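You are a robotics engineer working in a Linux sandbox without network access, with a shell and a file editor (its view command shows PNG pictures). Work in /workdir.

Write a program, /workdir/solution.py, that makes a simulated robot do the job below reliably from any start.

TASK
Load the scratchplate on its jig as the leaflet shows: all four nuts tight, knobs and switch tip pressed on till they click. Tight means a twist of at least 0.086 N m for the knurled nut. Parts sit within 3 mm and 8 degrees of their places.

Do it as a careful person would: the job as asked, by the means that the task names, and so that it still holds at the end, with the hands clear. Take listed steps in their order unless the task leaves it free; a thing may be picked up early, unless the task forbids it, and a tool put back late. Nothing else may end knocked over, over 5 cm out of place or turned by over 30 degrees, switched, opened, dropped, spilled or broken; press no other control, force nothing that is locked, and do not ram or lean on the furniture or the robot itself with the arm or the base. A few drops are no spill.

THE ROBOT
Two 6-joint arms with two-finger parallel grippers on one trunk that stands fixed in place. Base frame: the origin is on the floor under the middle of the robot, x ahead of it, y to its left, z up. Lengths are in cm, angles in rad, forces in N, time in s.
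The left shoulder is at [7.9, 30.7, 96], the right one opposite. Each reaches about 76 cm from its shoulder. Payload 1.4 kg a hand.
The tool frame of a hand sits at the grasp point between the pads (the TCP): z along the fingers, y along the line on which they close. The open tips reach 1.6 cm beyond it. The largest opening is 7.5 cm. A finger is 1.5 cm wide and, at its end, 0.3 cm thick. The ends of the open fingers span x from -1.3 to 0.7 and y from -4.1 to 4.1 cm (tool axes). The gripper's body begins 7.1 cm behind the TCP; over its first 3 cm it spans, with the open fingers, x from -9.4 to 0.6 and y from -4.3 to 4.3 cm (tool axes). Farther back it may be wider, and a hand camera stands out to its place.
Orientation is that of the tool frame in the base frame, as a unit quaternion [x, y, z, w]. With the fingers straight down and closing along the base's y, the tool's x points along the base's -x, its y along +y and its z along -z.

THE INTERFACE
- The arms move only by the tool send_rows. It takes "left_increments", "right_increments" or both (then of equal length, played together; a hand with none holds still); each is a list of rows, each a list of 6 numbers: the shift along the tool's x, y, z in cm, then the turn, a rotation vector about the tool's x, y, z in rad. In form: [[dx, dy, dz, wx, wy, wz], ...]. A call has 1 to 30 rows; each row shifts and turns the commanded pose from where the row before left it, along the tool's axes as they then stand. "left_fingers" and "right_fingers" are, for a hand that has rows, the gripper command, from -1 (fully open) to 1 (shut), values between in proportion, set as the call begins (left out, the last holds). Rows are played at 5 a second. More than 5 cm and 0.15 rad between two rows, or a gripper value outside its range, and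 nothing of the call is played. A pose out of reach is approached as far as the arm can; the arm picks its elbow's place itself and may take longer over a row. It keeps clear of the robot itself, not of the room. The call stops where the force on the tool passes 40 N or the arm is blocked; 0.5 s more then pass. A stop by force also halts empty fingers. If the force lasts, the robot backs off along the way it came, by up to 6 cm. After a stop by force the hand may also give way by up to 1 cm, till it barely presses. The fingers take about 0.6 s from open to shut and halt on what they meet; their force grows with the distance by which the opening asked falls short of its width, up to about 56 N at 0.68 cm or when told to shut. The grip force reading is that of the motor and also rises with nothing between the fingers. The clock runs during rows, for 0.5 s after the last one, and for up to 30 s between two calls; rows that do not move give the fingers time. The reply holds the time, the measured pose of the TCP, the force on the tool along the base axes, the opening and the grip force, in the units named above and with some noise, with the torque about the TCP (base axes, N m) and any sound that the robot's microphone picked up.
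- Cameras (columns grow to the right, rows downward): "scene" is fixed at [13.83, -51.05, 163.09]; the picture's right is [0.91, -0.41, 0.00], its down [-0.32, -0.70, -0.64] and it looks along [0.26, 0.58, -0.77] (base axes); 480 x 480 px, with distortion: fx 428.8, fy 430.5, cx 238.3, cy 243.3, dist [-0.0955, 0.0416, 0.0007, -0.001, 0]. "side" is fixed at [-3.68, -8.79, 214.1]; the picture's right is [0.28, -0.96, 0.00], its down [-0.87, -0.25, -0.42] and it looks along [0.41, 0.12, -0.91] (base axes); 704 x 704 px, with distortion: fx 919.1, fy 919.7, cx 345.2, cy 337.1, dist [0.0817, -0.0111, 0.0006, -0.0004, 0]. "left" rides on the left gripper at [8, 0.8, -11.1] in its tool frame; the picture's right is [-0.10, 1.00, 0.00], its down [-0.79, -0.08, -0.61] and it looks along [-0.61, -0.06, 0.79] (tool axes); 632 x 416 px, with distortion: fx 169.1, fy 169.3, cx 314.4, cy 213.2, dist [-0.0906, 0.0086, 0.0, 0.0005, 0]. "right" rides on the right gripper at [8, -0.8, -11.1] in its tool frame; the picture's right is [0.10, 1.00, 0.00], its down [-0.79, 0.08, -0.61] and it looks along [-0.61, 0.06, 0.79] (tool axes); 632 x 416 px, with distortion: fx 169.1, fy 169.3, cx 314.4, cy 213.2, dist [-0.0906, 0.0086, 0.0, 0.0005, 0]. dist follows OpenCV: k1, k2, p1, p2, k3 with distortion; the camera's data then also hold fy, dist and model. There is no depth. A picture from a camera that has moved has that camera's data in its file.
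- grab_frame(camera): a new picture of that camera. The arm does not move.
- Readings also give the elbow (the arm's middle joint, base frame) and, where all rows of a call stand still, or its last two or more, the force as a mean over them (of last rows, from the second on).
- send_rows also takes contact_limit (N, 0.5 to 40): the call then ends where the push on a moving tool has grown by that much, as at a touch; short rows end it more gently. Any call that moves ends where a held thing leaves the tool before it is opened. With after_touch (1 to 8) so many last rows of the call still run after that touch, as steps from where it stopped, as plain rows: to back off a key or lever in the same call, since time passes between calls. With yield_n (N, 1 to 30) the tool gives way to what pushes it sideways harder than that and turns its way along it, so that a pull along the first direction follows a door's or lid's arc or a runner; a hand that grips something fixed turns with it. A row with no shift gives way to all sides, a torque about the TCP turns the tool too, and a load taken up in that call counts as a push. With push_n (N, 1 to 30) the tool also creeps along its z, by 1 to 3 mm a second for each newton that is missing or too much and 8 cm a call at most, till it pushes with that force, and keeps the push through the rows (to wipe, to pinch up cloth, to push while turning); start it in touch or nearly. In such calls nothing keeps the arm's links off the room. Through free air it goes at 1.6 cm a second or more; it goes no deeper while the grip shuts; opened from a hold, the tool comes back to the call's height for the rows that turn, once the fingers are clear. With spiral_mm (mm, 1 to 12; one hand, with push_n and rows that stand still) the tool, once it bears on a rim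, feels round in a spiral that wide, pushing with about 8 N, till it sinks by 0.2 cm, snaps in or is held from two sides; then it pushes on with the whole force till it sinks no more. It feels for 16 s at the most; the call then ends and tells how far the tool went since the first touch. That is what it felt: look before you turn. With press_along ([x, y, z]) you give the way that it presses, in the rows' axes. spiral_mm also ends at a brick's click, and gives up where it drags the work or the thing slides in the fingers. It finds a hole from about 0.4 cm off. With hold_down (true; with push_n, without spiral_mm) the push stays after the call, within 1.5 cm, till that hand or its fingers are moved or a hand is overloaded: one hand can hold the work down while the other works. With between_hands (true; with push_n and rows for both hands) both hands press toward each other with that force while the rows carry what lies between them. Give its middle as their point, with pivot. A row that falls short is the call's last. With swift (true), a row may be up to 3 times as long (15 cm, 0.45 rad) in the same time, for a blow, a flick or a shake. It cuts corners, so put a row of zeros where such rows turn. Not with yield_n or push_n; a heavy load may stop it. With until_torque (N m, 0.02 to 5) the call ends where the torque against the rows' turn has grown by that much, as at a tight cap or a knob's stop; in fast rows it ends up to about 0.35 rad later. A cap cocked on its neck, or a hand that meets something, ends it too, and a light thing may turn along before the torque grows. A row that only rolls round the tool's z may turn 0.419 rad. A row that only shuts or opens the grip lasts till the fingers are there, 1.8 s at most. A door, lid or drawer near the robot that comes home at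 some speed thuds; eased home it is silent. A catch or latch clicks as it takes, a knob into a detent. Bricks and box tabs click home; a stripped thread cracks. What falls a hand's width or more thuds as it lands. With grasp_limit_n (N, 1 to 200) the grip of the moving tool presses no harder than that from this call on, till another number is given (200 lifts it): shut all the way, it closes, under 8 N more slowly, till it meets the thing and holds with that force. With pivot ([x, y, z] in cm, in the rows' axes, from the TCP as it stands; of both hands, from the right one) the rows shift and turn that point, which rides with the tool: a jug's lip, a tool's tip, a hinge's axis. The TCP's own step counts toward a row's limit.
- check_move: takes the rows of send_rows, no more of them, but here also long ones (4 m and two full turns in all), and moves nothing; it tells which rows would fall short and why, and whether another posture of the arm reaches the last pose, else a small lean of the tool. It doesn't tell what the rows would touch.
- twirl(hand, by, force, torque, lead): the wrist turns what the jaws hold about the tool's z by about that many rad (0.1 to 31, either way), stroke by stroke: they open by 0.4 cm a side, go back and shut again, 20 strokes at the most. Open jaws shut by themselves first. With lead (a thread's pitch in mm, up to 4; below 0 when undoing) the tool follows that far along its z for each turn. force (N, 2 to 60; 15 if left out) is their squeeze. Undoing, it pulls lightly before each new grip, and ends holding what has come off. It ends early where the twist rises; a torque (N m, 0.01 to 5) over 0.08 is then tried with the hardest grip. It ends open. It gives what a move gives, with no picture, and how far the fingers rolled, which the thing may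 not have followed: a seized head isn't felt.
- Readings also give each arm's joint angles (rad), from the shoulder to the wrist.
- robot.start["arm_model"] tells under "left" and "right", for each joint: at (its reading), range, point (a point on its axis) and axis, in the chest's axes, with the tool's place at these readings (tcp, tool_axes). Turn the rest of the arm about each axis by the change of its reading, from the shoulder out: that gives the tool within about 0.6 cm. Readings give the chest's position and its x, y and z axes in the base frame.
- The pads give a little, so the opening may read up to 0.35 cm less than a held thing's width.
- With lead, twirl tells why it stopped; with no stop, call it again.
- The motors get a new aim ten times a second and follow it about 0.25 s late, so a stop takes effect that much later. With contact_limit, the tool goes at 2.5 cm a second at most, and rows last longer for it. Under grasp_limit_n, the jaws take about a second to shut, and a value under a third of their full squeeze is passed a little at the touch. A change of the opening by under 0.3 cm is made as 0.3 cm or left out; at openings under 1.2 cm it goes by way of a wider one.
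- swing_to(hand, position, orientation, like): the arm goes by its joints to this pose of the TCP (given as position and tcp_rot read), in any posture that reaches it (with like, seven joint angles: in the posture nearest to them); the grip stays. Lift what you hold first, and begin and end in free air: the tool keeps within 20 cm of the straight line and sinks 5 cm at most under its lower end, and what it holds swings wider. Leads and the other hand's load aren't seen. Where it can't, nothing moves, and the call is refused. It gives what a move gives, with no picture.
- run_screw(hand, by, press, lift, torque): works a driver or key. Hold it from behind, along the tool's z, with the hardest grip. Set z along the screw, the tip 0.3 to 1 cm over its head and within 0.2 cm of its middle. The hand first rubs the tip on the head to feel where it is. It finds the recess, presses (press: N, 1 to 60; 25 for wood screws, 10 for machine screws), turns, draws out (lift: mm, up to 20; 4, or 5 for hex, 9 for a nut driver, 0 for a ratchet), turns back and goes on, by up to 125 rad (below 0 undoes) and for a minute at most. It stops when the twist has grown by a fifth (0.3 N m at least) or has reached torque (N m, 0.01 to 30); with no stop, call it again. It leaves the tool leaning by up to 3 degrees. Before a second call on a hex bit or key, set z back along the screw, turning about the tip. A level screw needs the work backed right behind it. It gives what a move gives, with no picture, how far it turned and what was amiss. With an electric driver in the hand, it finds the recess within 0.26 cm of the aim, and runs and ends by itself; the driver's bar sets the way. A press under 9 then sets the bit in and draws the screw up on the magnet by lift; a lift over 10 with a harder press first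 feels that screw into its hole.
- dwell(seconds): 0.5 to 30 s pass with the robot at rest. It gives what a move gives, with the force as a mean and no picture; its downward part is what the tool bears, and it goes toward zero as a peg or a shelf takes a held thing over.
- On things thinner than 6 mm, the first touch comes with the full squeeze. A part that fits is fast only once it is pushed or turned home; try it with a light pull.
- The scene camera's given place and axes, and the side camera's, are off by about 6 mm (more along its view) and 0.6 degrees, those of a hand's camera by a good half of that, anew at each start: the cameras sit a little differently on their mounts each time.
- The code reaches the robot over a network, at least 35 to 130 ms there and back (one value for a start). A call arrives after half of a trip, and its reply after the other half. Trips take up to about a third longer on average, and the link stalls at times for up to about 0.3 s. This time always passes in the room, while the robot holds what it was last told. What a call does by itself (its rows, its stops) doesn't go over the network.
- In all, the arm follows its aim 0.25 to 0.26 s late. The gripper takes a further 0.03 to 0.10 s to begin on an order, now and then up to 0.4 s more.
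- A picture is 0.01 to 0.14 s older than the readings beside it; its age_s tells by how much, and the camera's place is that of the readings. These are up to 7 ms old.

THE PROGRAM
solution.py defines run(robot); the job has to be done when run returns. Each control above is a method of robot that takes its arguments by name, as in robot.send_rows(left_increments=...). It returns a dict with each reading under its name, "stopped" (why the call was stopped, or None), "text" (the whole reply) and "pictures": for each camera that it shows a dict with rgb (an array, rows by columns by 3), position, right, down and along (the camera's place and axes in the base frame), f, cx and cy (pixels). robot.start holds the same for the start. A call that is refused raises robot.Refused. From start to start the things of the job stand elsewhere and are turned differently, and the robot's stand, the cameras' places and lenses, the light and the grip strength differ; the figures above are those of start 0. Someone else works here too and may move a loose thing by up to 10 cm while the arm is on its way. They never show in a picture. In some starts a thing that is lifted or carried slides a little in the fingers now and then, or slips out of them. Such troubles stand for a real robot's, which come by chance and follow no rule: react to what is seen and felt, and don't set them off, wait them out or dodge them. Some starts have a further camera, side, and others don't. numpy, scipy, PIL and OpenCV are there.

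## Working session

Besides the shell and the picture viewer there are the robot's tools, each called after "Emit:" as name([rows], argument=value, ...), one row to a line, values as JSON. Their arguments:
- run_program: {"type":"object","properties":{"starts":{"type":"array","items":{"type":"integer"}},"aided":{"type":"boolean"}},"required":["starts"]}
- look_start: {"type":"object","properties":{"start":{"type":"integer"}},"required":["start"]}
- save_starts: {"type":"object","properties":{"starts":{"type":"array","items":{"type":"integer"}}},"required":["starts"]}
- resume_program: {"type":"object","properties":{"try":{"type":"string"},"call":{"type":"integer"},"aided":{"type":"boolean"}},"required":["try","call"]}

Start 0 reads:
time_s: 0.0
left_position: [31.71, 41.66, 96.81]
left_tcp_rot: [-0.003, 1.0, 0.003, 0.0]
left_ft_force: [-0.1, -0.5, -0.4]
left_wrist_torque: [0.01, 0.0, 0.02]
left_gripper_width: 7.51
left_finger_force: 0.0
left_joint angles: [-0.368, 0.192, 0.0, 1.66, 1.288, 1.576, -0.363]
left_elbow: [12.6, 32.48, 121.92]
right_position: [31.43, -35.55, 96.74]
right_tcp_rot: [0.002, 1.0, -0.003, 0.001]
right_ft_force: [-0.1, -1.0, 1.0]
right_wrist_torque: [-0.01, 0.04, 0.01]
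right_gripper_width: 7.51
right_finger_force: 0.1
right_joint angles: [-0.18, 0.119, 0.0, 1.751, 1.271, 1.578, -0.175]
right_elbow: [11.02, -30.89, 122.2]
chest position: [-0.0, 0.01, 96.01]
chest axes: [[1.0, -0.0004, 0.0], [0.0004, 1.0, 0.0], [0.0, 0.0, 1.0]]
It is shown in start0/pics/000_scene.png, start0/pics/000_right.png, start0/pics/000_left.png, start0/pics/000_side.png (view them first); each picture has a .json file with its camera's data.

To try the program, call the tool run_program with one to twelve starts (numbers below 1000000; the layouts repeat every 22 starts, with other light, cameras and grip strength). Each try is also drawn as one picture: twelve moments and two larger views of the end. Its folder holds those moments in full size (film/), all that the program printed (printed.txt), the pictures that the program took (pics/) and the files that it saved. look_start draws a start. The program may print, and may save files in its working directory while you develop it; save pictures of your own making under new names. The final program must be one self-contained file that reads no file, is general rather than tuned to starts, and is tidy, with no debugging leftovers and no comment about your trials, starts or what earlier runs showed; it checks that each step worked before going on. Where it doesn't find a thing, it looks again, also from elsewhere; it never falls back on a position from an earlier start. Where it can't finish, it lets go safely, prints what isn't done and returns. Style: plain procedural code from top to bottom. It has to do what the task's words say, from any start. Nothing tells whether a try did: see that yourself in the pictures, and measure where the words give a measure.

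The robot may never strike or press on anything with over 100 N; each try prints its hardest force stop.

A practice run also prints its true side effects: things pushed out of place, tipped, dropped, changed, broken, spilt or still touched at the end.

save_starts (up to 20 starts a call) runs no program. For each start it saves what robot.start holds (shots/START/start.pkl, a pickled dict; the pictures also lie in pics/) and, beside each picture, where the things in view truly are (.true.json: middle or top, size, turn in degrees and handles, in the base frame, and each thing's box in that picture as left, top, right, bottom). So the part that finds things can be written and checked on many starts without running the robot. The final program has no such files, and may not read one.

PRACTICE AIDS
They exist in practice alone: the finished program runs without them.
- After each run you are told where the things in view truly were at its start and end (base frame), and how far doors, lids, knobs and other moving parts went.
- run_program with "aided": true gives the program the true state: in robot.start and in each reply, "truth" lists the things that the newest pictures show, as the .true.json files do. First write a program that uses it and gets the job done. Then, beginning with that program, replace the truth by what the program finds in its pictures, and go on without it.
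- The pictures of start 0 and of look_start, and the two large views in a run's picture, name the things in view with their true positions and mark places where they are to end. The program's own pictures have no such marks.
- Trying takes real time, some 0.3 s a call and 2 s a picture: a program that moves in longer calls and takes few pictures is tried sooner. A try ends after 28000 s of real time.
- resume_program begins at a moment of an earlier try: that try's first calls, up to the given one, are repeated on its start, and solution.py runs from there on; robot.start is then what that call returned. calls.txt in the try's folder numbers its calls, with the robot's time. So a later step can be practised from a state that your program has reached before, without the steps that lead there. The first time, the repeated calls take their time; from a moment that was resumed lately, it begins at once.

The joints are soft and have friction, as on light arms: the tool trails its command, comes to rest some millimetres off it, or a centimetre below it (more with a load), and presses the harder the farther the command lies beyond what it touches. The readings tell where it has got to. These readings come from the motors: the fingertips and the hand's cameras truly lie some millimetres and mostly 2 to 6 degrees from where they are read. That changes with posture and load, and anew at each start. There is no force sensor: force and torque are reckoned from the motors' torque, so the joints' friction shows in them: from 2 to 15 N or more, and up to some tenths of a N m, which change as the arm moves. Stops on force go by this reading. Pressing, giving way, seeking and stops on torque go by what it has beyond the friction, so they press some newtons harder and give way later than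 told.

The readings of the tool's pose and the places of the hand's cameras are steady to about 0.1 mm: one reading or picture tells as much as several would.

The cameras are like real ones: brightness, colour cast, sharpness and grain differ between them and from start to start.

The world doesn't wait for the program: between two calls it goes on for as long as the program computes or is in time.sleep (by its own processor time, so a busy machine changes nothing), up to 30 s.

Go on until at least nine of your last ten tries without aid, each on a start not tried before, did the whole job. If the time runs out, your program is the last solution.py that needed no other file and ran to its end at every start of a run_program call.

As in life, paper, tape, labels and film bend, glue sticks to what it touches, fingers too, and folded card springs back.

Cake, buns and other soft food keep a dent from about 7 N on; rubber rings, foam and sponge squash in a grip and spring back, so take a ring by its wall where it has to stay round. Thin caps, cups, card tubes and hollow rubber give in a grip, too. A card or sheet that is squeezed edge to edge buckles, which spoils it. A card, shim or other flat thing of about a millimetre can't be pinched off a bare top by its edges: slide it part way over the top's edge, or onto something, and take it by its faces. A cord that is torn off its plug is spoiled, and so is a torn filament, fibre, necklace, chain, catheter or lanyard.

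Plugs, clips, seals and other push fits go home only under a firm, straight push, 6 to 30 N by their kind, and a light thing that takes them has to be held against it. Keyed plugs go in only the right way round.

```bash
cd /workdir; ls -laR . | head -60; nproc; free -g; python3 -c "import cv2, scipy, numpy; print(cv2.__version__, scipy.__version__, numpy.__version__)"; pip list 2>/dev/null | head -80
```

```text
.:
total 16
drwxr-xr-x  4 agent agent 4096 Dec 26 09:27 .
drwxr-xr-x 22 root  root  4096 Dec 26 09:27 ..
drwxr-xr-x  2 agent agent 4096 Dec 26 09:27 pics
drwxr-xr-x  3 agent agent 4096 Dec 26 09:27 start0

./pics:
total 8
drwxr-xr-x 2 agent agent 4096 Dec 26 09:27 .
drwxr-xr-x 4 agent agent 4096 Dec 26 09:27 ..

./start0:
total 12
drwxr-xr-x 3 agent agent 4096 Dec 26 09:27 .
drwxr-xr-x 4 agent agent 4096 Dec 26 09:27 ..
drwxr-xr-x 2 agent agent 4096 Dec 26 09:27 pics

./start0/pics:
total 1908
drwxr-xr-x 2 agent agent   4096 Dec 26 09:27 .
drwxr-xr-x 3 agent agent   4096 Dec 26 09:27 ..
-rw-r--r-- 1 agent agent    271 Jan  1  1970 000_left.json
-rw-r--r-- 1 agent agent 403975 Jan  1  1970 000_left.png
-rw-r--r-- 1 agent agent    273 Jan  1  1970 000_right.json
-rw-r--r-- 1 agent agent 409309 Jan  1  1970 000_right.png
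-rw-r--r-- 1 agent agent    274 Jan  1  1970 000_scene.json
-rw-r--r-- 1 agent agent 362702 Jan  1  1970 000_scene.png
-rw-r--r-- 1 agent agent    274 Jan  1  1970 000_side.json
-rw-r--r-- 1 agent agent 749346 Jan  1  1970 000_side.png
2
               total        used        free      shared  buff/cache   available
Mem:               3           0           3           0           0           3
Swap:              0           0           0
4.12.0 1.16.1 2.3.5
```

View /workdir/start0/pics/000_scene.png

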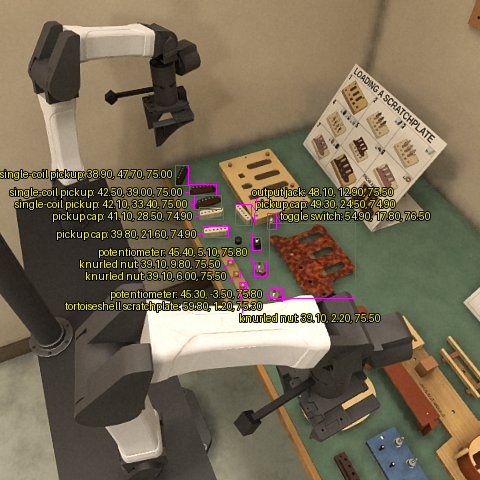

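View /workdir/start0/pics/000_side.png

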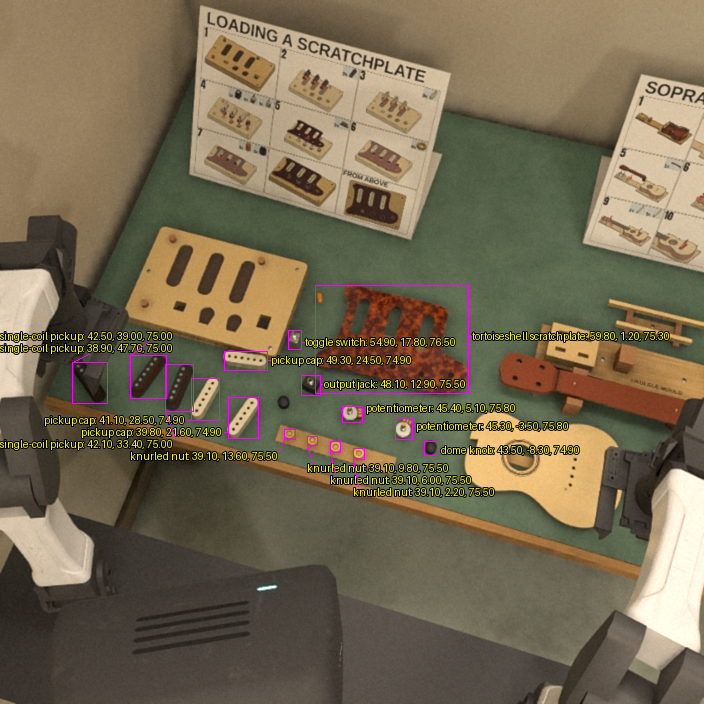

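View /workdir/start0/pics/000_left.png

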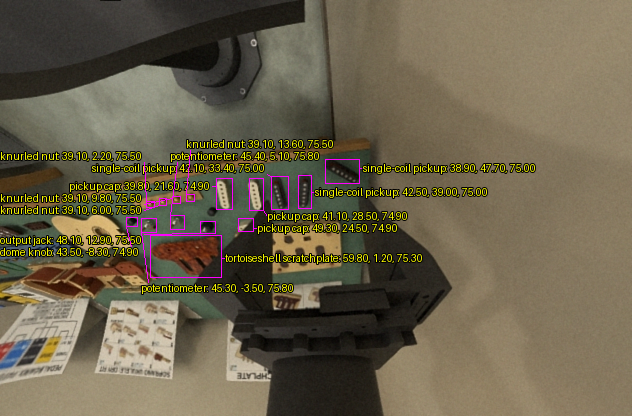

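View /workdir/start0/pics/000_right.png

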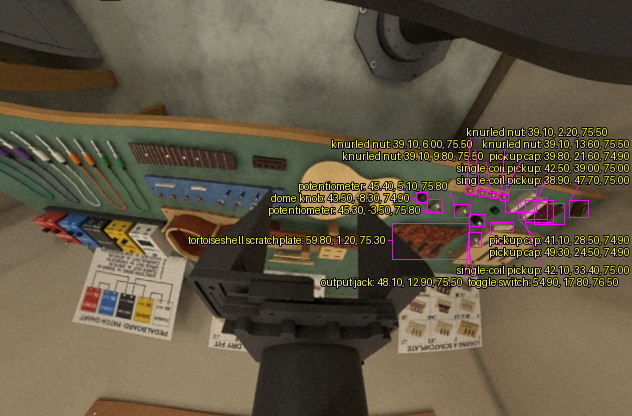

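Emit:
save_starts(starts=[0,1,2,3,4,5,6,7,8,9,10])

```text
shots/0: start.pkl, pics/000_scene.true.json, pics/000_right.true.json, pics/000_left.true.json, pics/000_side.true.json
shots/1: start.pkl, pics/000_scene.true.json, pics/000_right.true.json, pics/000_left.true.json, pics/000_side.true.json
shots/2: start.pkl, pics/000_scene.true.json, pics/000_right.true.json, pics/000_left.true.json, pics/000_side.true.json
shots/3: start.pkl, pics/000_scene.true.json, pics/000_right.true.json, pics/000_left.true.json, pics/000_side.true.json
shots/4: start.pkl, pics/000_scene.true.json, pics/000_right.true.json, pics/000_left.true.json, pics/000_side.true.json
shots/5: start.pkl, pics/000_scene.true.json, pics/000_right.true.json, pics/000_left.true.json, pics/000_side.true.json
shots/6: start.pkl, pics/000_scene.true.json, pics/000_right.true.json, pics/000_left.true.json, pics/000_side.true.json
shots/7: start.pkl, pics/000_scene.true.json, pics/000_right.true.json, pics/000_left.true.json, pics/000_side.true.json
shots/8: start.pkl, pics/000_scene.true.json, pics/000_right.true.json, pics/000_left.true.json, pics/000_side.true.json
shots/9: start.pkl, pics/000_scene.true.json, pics/000_right.true.json, pics/000_left.true.json, pics/000_side.true.json
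shots/10: start.pkl, pics/000_scene.true.json, pics/000_right.true.json, pics/000_left.true.json, pics/000_side.true.json
```

Emit:
save_starts(starts=[11,12,13,14,15,16,17,18,19,20,21])

```text
shots/11: start.pkl, pics/000_scene.true.json, pics/000_right.true.json, pics/000_left.true.json, pics/000_side.true.json
shots/12: start.pkl, pics/000_scene.true.json, pics/000_right.true.json, pics/000_left.true.json, pics/000_side.true.json
shots/13: start.pkl, pics/000_scene.true.json, pics/000_right.true.json, pics/000_left.true.json, pics/000_side.true.json
shots/14: start.pkl, pics/000_scene.true.json, pics/000_right.true.json, pics/000_left.true.json, pics/000_side.true.json
shots/15: start.pkl, pics/000_scene.true.json, pics/000_right.true.json, pics/000_left.true.json, pics/000_side.true.json
shots/16: start.pkl, pics/000_scene.true.json, pics/000_right.true.json, pics/000_left.true.json, pics/000_side.true.json
shots/17: start.pkl, pics/000_scene.true.json, pics/000_right.true.json, pics/000_left.true.json, pics/000_side.true.json
shots/18: start.pkl, pics/000_scene.true.json, pics/000_right.true.json, pics/000_left.true.json, pics/000_side.true.json
shots/19: start.pkl, pics/000_scene.true.json, pics/000_right.true.json, pics/000_left.true.json, pics/000_side.true.json
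shots/20: start.pkl, pics/000_scene.true.json, pics/000_right.true.json, pics/000_left.true.json, pics/000_side.true.json
shots/21: start.pkl, pics/000_scene.true.json, pics/000_right.true.json, pics/000_left.true.json, pics/000_side.true.json
```

```bash
cd /workdir; ls -R shots/0; python3 - <<'E'
import json,pickle
d=json.load(open('shots/0/pics/000_side.true.json'))
print(type(d))
if isinstance(d,dict):
    for k,v in d.items():
        if isinstance(v,list):
            for x in v: print(x)
        else: print(k,v)
else:
    for x in d: print(x)
s=pickle.load(open('shots/0/start.pkl','rb'))
for k,v in s.items():
    if k=='pictures':
        for c,p in v.items(): print(c,{a:(b.shape if hasattr(b,'shape') else b) for a,b in p.items()})
    else: print(k,repr(v)[:2500])
E
```

```text
shots/0:
pics
start.pkl

shots/0/pics:
000_left.json
000_left.png
000_left.true.json
000_right.json
000_right.png
000_right.true.json
000_scene.json
000_scene.png
000_scene.true.json
000_side.json
000_side.png
000_side.true.json
<class 'dict'>
time_s 0.0
{'name': 'single-coil pickup', 'centre': [38.9, 47.7, 75.0], 'size': [2.4, 8.3, 1.9], 'yaw': -37.0, 'tilt': 0, 'foot_top_z': [74.0, 75.9], 'box': [72, 362, 107, 403]}
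{'name': 'pickup cap', 'centre': [41.1, 28.5, 74.9], 'size': [1.8, 7.0, 1.8], 'yaw': -99.0, 'tilt': 0, 'foot_top_z': [74.0, 75.8], 'box': [191, 378, 219, 420]}
{'name': 'single-coil pickup', 'centre': [42.5, 39.0, 75.0], 'size': [2.4, 8.3, 1.9], 'yaw': -104.0, 'tilt': 0, 'foot_top_z': [74.0, 75.9], 'box': [130, 355, 166, 398]}
{'name': 'pickup cap', 'centre': [39.8, 21.6, 74.9], 'size': [1.8, 7.0, 1.8], 'yaw': 75.0, 'tilt': 0, 'foot_top_z': [74.0, 75.8], 'box': [228, 397, 258, 438]}
{'name': 'single-coil pickup', 'centre': [42.1, 33.4, 75.0], 'size': [2.4, 8.3, 1.9], 'yaw': -90.0, 'tilt': 0, 'foot_top_z': [74.0, 75.9], 'box': [165, 364, 193, 411]}
{'name': 'pickup cap', 'centre': [49.3, 24.5, 74.9], 'size': [1.8, 7.0, 1.8], 'yaw': 7.0, 'tilt': 0, 'foot_top_z': [74.0, 75.8], 'box': [224, 351, 267, 370]}
{'name': 'toggle switch', 'centre': [54.9, 17.8, 76.5], 'size': [1.8, 1.6, 5.0], 'yaw': -1.0, 'tilt': 0, 'foot_top_z': [74.0, 79.0], 'box': [288, 330, 301, 349]}
{'name': 'potentiometer', 'centre': [45.4, 5.1, 75.8], 'size': [2.4, 3.1, 3.7], 'yaw': 20.0, 'tilt': 0, 'foot_top_z': [74.0, 77.7], 'box': [342, 406, 362, 422]}
{'name': 'potentiometer', 'centre': [45.3, -3.5, 75.8], 'size': [2.4, 3.1, 3.7], 'yaw': 79.0, 'tilt': 0, 'foot_top_z': [74.0, 77.7], 'box': [395, 418, 412, 439]}
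{'name': 'output jack', 'centre': [48.1, 12.9, 75.5], 'size': [1.9, 2.4, 3.1], 'yaw': 170.0, 'tilt': 0, 'foot_top_z': [74.0, 77.1], 'box': [301, 375, 320, 395]}
{'name': 'tortoiseshell scratchplate', 'centre': [59.8, 1.2, 75.3], 'size': [24.6, 16.3, 0.2], 'yaw': -90.0, 'tilt': 0, 'foot_top_z': [75.2, 75.4], 'box': [315, 285, 468, 393]}
{'name': 'knurled nut', 'centre': [39.1, 13.6, 75.5], 'size': [1.6, 1.5, 0.4], 'yaw': -90.0, 'tilt': 0, 'foot_top_z': [75.3, 75.7], 'box': [284, 429, 295, 439]}
{'name': 'knurled nut', 'centre': [39.1, 9.8, 75.5], 'size': [1.6, 1.5, 0.4], 'yaw': -90.0, 'tilt': 0, 'foot_top_z': [75.3, 75.7], 'box': [307, 436, 317, 445]}
{'name': 'knurled nut', 'centre': [39.1, 6.0, 75.5], 'size': [1.6, 1.5, 0.4], 'yaw': -90.0, 'tilt': 0, 'foot_top_z': [75.3, 75.7], 'box': [330, 441, 340, 452]}
{'name': 'knurled nut', 'centre': [39.1, 2.2, 75.5], 'size': [1.6, 1.5, 0.4], 'yaw': -90.0, 'tilt': 0, 'foot_top_z': [75.3, 75.7], 'box': [353, 448, 364, 459]}
{'name': 'dome knob', 'centre': [43.5, -8.3, 74.9], 'size': [1.9, 1.9, 1.8], 'yaw': -59.0, 'tilt': 0, 'foot_top_z': [74.0, 75.8], 'box': [424, 441, 437, 455]}
stopped None
text 'time_s: 0.0\nleft_position: [31.71, 41.66, 96.81]\nleft_tcp_rot: [-0.003, 1.0, 0.003, 0.0]\nleft_ft_force: [-0.1, -0.5, -0.4]\nleft_wrist_torque: [0.01, 0.0, 0.02]\nleft_gripper_width: 7.51\nleft_finger_force: 0.0\nleft_joint angles: [-0.368, 0.192, 0.0, 1.66, 1.288, 1.576, -0.363]\nleft_elbow: [12.6, 32.48, 121.92]\nright_position: [31.43, -35.55, 96.74]\nright_tcp_rot: [0.002, 1.0, -0.003, 0.001]\nright_ft_force: [-0.1, -1.0, 1.0]\nright_wrist_torque: [-0.01, 0.04, 0.01]\nright_gripper_width: 7.51\nright_finger_force: 0.1\nright_joint angles: [-0.18, 0.119, 0.0, 1.751, 1.271, 1.578, -0.175]\nright_elbow: [11.02, -30.89, 122.2]\nchest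 position: [-0.0, 0.01, 96.01]\nchest axes: [[1.0, -0.0004, 0.0], [0.0004, 1.0, 0.0], [0.0, 0.0, 1.0]]'
time_s 0.0
left_position [31.71, 41.66, 96.81]
left_tcp_rot [-0.003, 1.0, 0.003, 0.0]
left_ft_force [-0.1, -0.5, -0.4]
left_wrist_torque [0.01, 0.0, 0.02]
left_gripper_width 7.51
left_finger_force 0.0
left_joint angles [-0.368, 0.192, 0.0, 1.66, 1.288, 1.576, -0.363]
left_elbow [12.6, 32.48, 121.92]
right_position [31.43, -35.55, 96.74]
right_tcp_rot [0.002, 1.0, -0.003, 0.001]
right_ft_force [-0.1, -1.0, 1.0]
right_wrist_torque [-0.01, 0.04, 0.01]
right_gripper_width 7.51
right_finger_force 0.1
right_joint angles [-0.18, 0.119, 0.0, 1.751, 1.271, 1.578, -0.175]
right_elbow [11.02, -30.89, 122.2]
chest position [-0.0, 0.01, 96.01]
chest axes [[1.0, -0.0004, 0.0], [0.0004, 1.0, 0.0], [0.0, 0.0, 1.0]]
scene {'position': (3,), 'right': (3,), 'down': (3,), 'along': (3,), 'f': 428.8, 'cx': 238.3, 'cy': 243.3, 'fy': 430.5, 'dist': (5,), 'model': 'radial', 'age_s': 0.101, 'rgb': (480, 480, 3)}
right {'position': (3,), 'right': (3,), 'down': (3,), 'along': (3,), 'f': 169.1, 'cx': 314.4, 'cy': 213.2, 'fy': 169.3, 'dist': (5,), 'model': 'radial', 'age_s': 0.043, 'rgb': (416, 632, 3)}
left {'position': (3,), 'right': (3,), 'down': (3,), 'along': (3,), 'f': 169.1, 'cx': 314.4, 'cy': 213.2, 'fy': 169.3, 'dist': (5,), 'model': 'radial', 'age_s': 0.03, 'rgb': (416, 632, 3)}
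side {'position': (3,), 'right': (3,), 'down': (3,), 'along': (3,), 'f': 919.1, 'cx': 345.2, 'cy': 337.1, 'fy': 919.7, 'dist': (5,), 'model': 'radial', 'age_s': 0.097, 'rgb': (704, 704, 3)}
arm_model {'left': {'at': [-0.36792, 0.19251, 0.0, 1.66033, 1.28788, 1.57533, -0.36303], 'range': [[-2.58309, 3.01942], [-1.53589, 2.05949], [0.0, 0.0], [0.03491, 3.05433], [-1.53589, 1.53589], [0.03491, 3.10669], [-2.05949, 2.05949]], 'point': [[6.0, 30.0, -4.09], [7.87, 30.72, 0.0], [7.87, 30.72, 0.0], [12.58, 32.53, 25.91], [36.1, 41.6, 24.86], [39.79, 43.02, 17.46], [36.1, 41.62, 13.93]], 'axis': [[0.0, 0.0, -1.0], [-0.3597, 0.9331, 0.0], [0.0, 0.0, 0.0], [-0.3597, 0.9331, 0.0], [-0.3597, 0.9331, 0.0], [0.9331, 0.3597, 0.001], [0.0007, -0.0047, 1.0]], 'slides': [False, False, False, False, False, False, False], 'tcp': [31.69, 41.66, 0.83], 'tool_axes': [[-1.0, -0.0048, 0.0007], [-0.0048, 1.0, 0.0047], [-0.0007, 0.0047, -1.0]]}, 'right': {'at': [-0.18064, 0.11798, 0.0, 1.75022, 1.27043, 1.57778, -0.17523], 'range': [[-2.58309, 3.01942], [-1.53589, 2.05949], [0.0, 0.0], [0.03491, 3.05433], [-1.53589, 1.53589], [0.03491, 3.10669], [-2.05949, 2.05949]], 'point': [[6.0, -30.0, -4.09], [7.97, -30.36, 0.0], [7.97, -30.36, 0.0], [11.02, -30.91, 26.22], [35.8, -35.44, 24.77], [39.7, -36.15, 17.38], [35.82, -35.47, 13.84]], 'axis': [[0.0, 0.0, 1.0], [0.1796, 0.9837, 0.0], [0.0, 0.0, 0.0], [0.1796, 0.9837, 0.0], [0.1796, 0.9837, 0.0], [-0.9837, 0.1796, -0.003], [0.0017, -0.0074, -1.0]], 'slides': [False, False, False, False, False, False, False], 'tcp': [31.45, -35.54, 0.74], 'tool_axes': [[-1.0, 0.0054, -0.0017], [0.0054, 1.0, -0.0074], [0.0017, -0.0074, -1.0]]}}
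```

```bash
cd /workdir; mkdir -p v; python3 - <<'E'
import cv2
im=cv2.imread('shots/0/pics/000_side.png')
c=im[0:250,180:460]
cv2.imwrite('v/a.png',cv2.resize(c,None,fx=4,fy=4,interpolation=cv2.INTER_CUBIC))
c=im[210:480,60:480]
cv2.imwrite('v/b.png',cv2.resize(c,None,fx=3,fy=3,interpolation=cv2.INTER_CUBIC))
E
```

```text
(no output)
```

View /workdir/v/a.png

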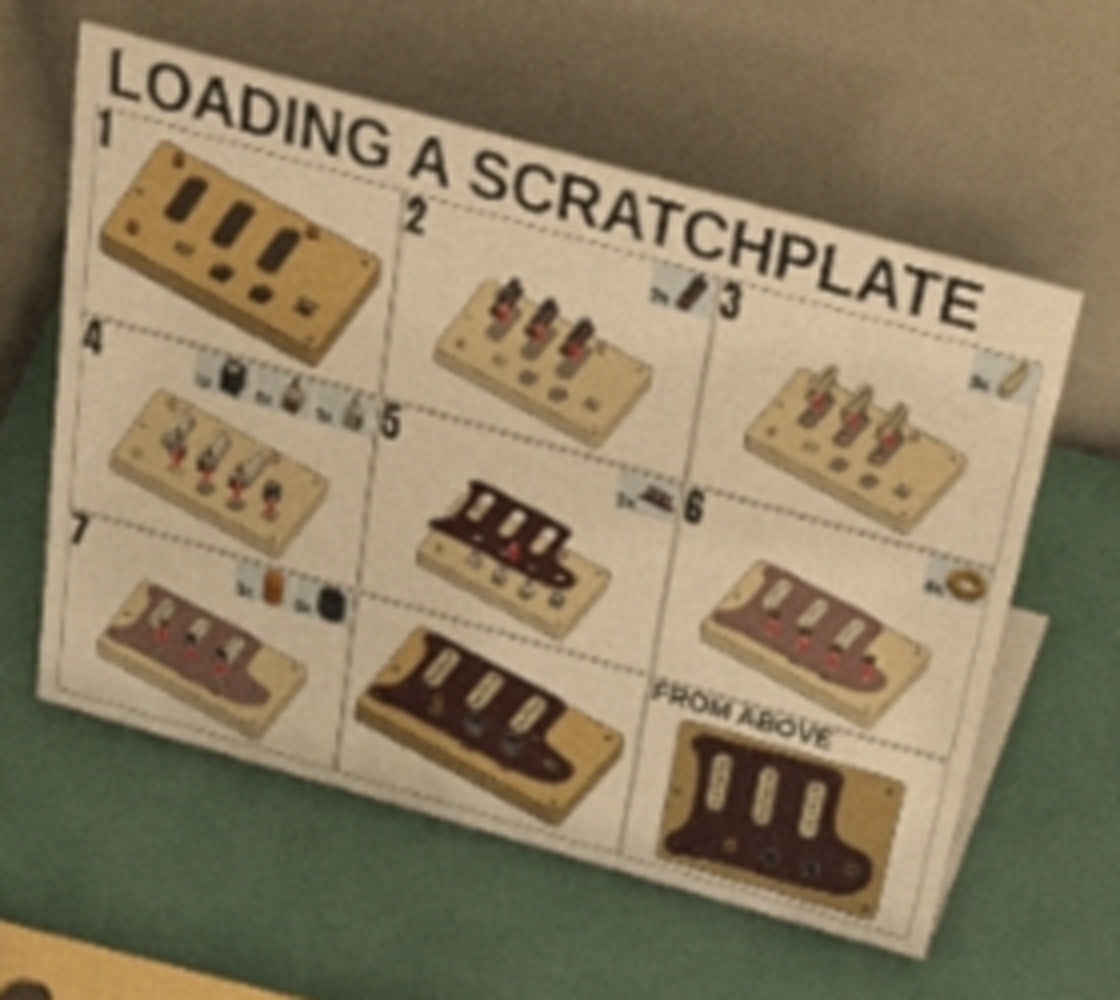

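View /workdir/v/b.png

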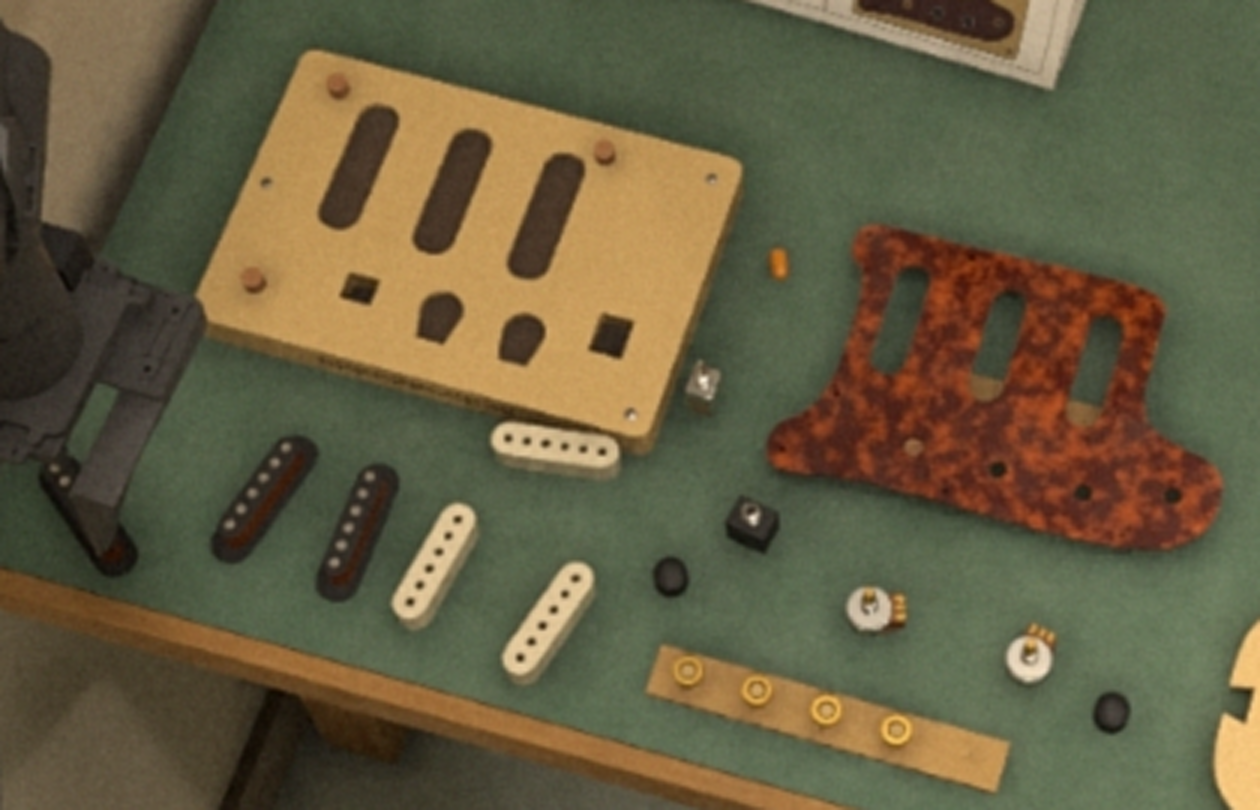

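```bash
cd /workdir; python3 - <<'E'
import cv2, numpy as np, json, pickle
for g in range(2):
    ims=[]
    for s in range(g*11,g*11+11):
        im=cv2.imread(f'shots/{s}/pics/000_side.png')
        im=cv2.resize(im,(480,480),interpolation=cv2.INTER_AREA)
        cv2.putText(im,str(s),(5,25),0,0.9,(0,255,255),2)
        ims.append(im)
    ims.append(np.zeros_like(ims[0]))
    cv2.imwrite(f'v/side{g}.png',np.vstack([np.hstack(ims[i*4:i*4+4]) for i in range(3)]))
for s in range(22):
    st=pickle.load(open(f'shots/{s}/start.pkl','rb'))
    print(s,[(c,p['rgb'].shape[:2],round(p['f']),np.round(p['position']).tolist() if c in('scene','side') else '') for c,p in st['pictures'].items()],st['chest position'],st['left_position'])
E
```

```text
0 [('scene', (480, 480), 429, [14.0, -51.0, 163.0]), ('right', (416, 632), 169, ''), ('left', (416, 632), 169, ''), ('side', (704, 704), 919, [-4.0, -9.0, 214.0])] [-0.0, 0.01, 96.01] [31.71, 41.66, 96.81]
1 [('scene', (480, 480), 389, [12.0, -47.0, 162.0]), ('right', (416, 632), 169, ''), ('left', (416, 632), 169, ''), ('side', (704, 704), 780, [30.0, 22.0, 180.0])] [-0.01, -0.0, 95.99] [32.96, 21.72, 96.8]
2 [('scene', (480, 480), 506, [70.0, -81.0, 147.0]), ('right', (416, 632), 169, ''), ('left', (416, 632), 169, ''), ('side', (704, 704), 542, [34.0, 28.0, 187.0])] [0.0, -0.01, 96.02] [33.52, 25.92, 96.8]
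3 [('scene', (480, 480), 516, [1.0, -67.0, 109.0]), ('right', (416, 632), 169, ''), ('left', (416, 632), 169, ''), ('side', (704, 704), 752, [70.0, -7.0, 171.0])] [-0.0, 0.0, 95.99] [33.68, 29.43, 96.83]
4 [('scene', (480, 480), 484, [51.0, -55.0, 153.0]), ('right', (416, 632), 169, ''), ('left', (416, 632), 169, ''), ('side', (704, 704), 764, [35.0, 16.0, 179.0])] [0.01, -0.0, 96.01] [30.01, 14.84, 101.09]
5 [('scene', (480, 480), 412, [95.0, -30.0, 147.0]), ('right', (416, 632), 169, ''), ('left', (416, 632), 169, ''), ('side', (704, 704), 622, [32.0, -72.0, 118.0])] [0.01, 0.01, 96.01] [32.61, 22.23, 100.99]
6 [('scene', (480, 480), 571, [19.0, -58.0, 192.0]), ('right', (416, 632), 169, ''), ('left', (416, 632), 169, ''), ('side', (704, 704), 742, [34.0, 14.0, 180.0])] [-0.02, 0.0, 96.0] [31.64, 23.93, 96.79]
7 [('scene', (480, 480), 424, [68.0, -52.0, 149.0]), ('right', (416, 632), 169, ''), ('left', (416, 632), 169, ''), ('side', (704, 704), 624, [28.0, 27.0, 182.0])] [0.01, 0.01, 96.01] [28.89, 27.08, 96.8]
8 [('scene', (480, 480), 461, [77.0, -39.0, 142.0]), ('right', (416, 632), 169, ''), ('left', (416, 632), 169, ''), ('side', (704, 704), 960, [6.0, 15.0, 209.0])] [0.01, 0.0, 96.01] [28.98, 27.01, 96.8]
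9 [('scene', (480, 480), 550, [52.0, -73.0, 145.0]), ('right', (416, 632), 169, ''), ('left', (416, 632), 169, ''), ('side', (704, 704), 700, [35.0, -20.0, 181.0])] [0.0, -0.01, 95.99] [27.43, 28.5, 102.61]
10 [('scene', (480, 480), 467, [-2.0, -31.0, 169.0]), ('right', (416, 632), 169, ''), ('left', (416, 632), 169, ''), ('side', (704, 704), 960, [64.0, -4.0, 220.0])] [0.02, -0.01, 95.98] [30.11, 32.45, 99.32]
11 [('scene', (480, 480), 583, [79.0, -86.0, 187.0]), ('right', (416, 632), 169, ''), ('left', (416, 632), 169, ''), ('side', (704, 704), 563, [37.0, 25.0, 183.0])] [0.01, -0.0, 96.0] [27.97, 18.07, 102.33]
12 [('scene', (480, 480), 519, [31.0, -54.0, 165.0]), ('right', (416, 632), 169, ''), ('left', (416, 632), 169, ''), ('side', (704, 704), 692, [79.0, -19.0, 179.0])] [-0.0, 0.0, 95.99] [32.8, 22.01, 99.11]
13 [('scene', (480, 480), 480, [101.0, -44.0, 158.0]), ('right', (416, 632), 169, ''), ('left', (416, 632), 169, ''), ('side', (704, 704), 746, [40.0, -8.0, 184.0])] [-0.01, -0.02, 96.0] [34.16, 20.04, 96.8]
14 [('scene', (480, 480), 408, [32.0, -52.0, 166.0]), ('right', (416, 632), 169, ''), ('left', (416, 632), 169, ''), ('side', (704, 704), 960, [-6.0, -8.0, 209.0])] [0.01, 0.01, 95.99] [30.87, 24.61, 100.42]
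15 [('scene', (480, 480), 515, [-3.0, -33.0, 169.0]), ('right', (416, 632), 169, ''), ('left', (416, 632), 169, ''), ('side', (704, 704), 960, [76.0, -3.0, 224.0])] [-0.02, -0.02, 96.01] [36.03, 22.82, 96.85]
16 [('scene', (480, 480), 353, [62.0, -58.0, 134.0]), ('right', (416, 632), 169, ''), ('left', (416, 632), 169, ''), ('side', (704, 704), 611, [68.0, 5.0, 175.0])] [0.01, 0.01, 95.99] [30.48, 25.04, 96.81]
17 [('scene', (480, 480), 583, [65.0, -68.0, 169.0]), ('right', (416, 632), 169, ''), ('left', (416, 632), 169, ''), ('side', (704, 704), 960, [-28.0, -103.0, 169.0])] [-0.01, 0.01, 96.0] [30.43, 33.37, 100.71]
18 [('scene', (480, 480), 499, [78.0, -20.0, 135.0]), ('right', (416, 632), 169, ''), ('left', (416, 632), 169, ''), ('side', (704, 704), 906, [27.0, -4.0, 204.0])] [-0.0, 0.0, 96.01] [30.86, 37.56, 96.81]
19 [('scene', (480, 480), 375, [63.0, -41.0, 158.0]), ('right', (416, 632), 169, ''), ('left', (416, 632), 169, ''), ('side', (704, 704), 623, [38.0, 28.0, 173.0])] [-0.0, 0.0, 95.99] [32.39, 22.65, 100.97]
20 [('scene', (480, 480), 464, [16.0, -43.0, 166.0]), ('right', (416, 632), 169, ''), ('left', (416, 632), 169, ''), ('side', (704, 704), 698, [57.0, -1.0, 188.0])] [-0.0, 0.01, 96.0] [31.96, 23.28, 100.85]
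21 [('scene', (480, 480), 390, [50.0, -50.0, 156.0]), ('right', (416, 632), 169, ''), ('left', (416, 632), 169, ''), ('side', (704, 704), 537, [33.0, 24.0, 177.0])] [-0.01, 0.0, 96.0] [29.54, 26.09, 102.7]
```

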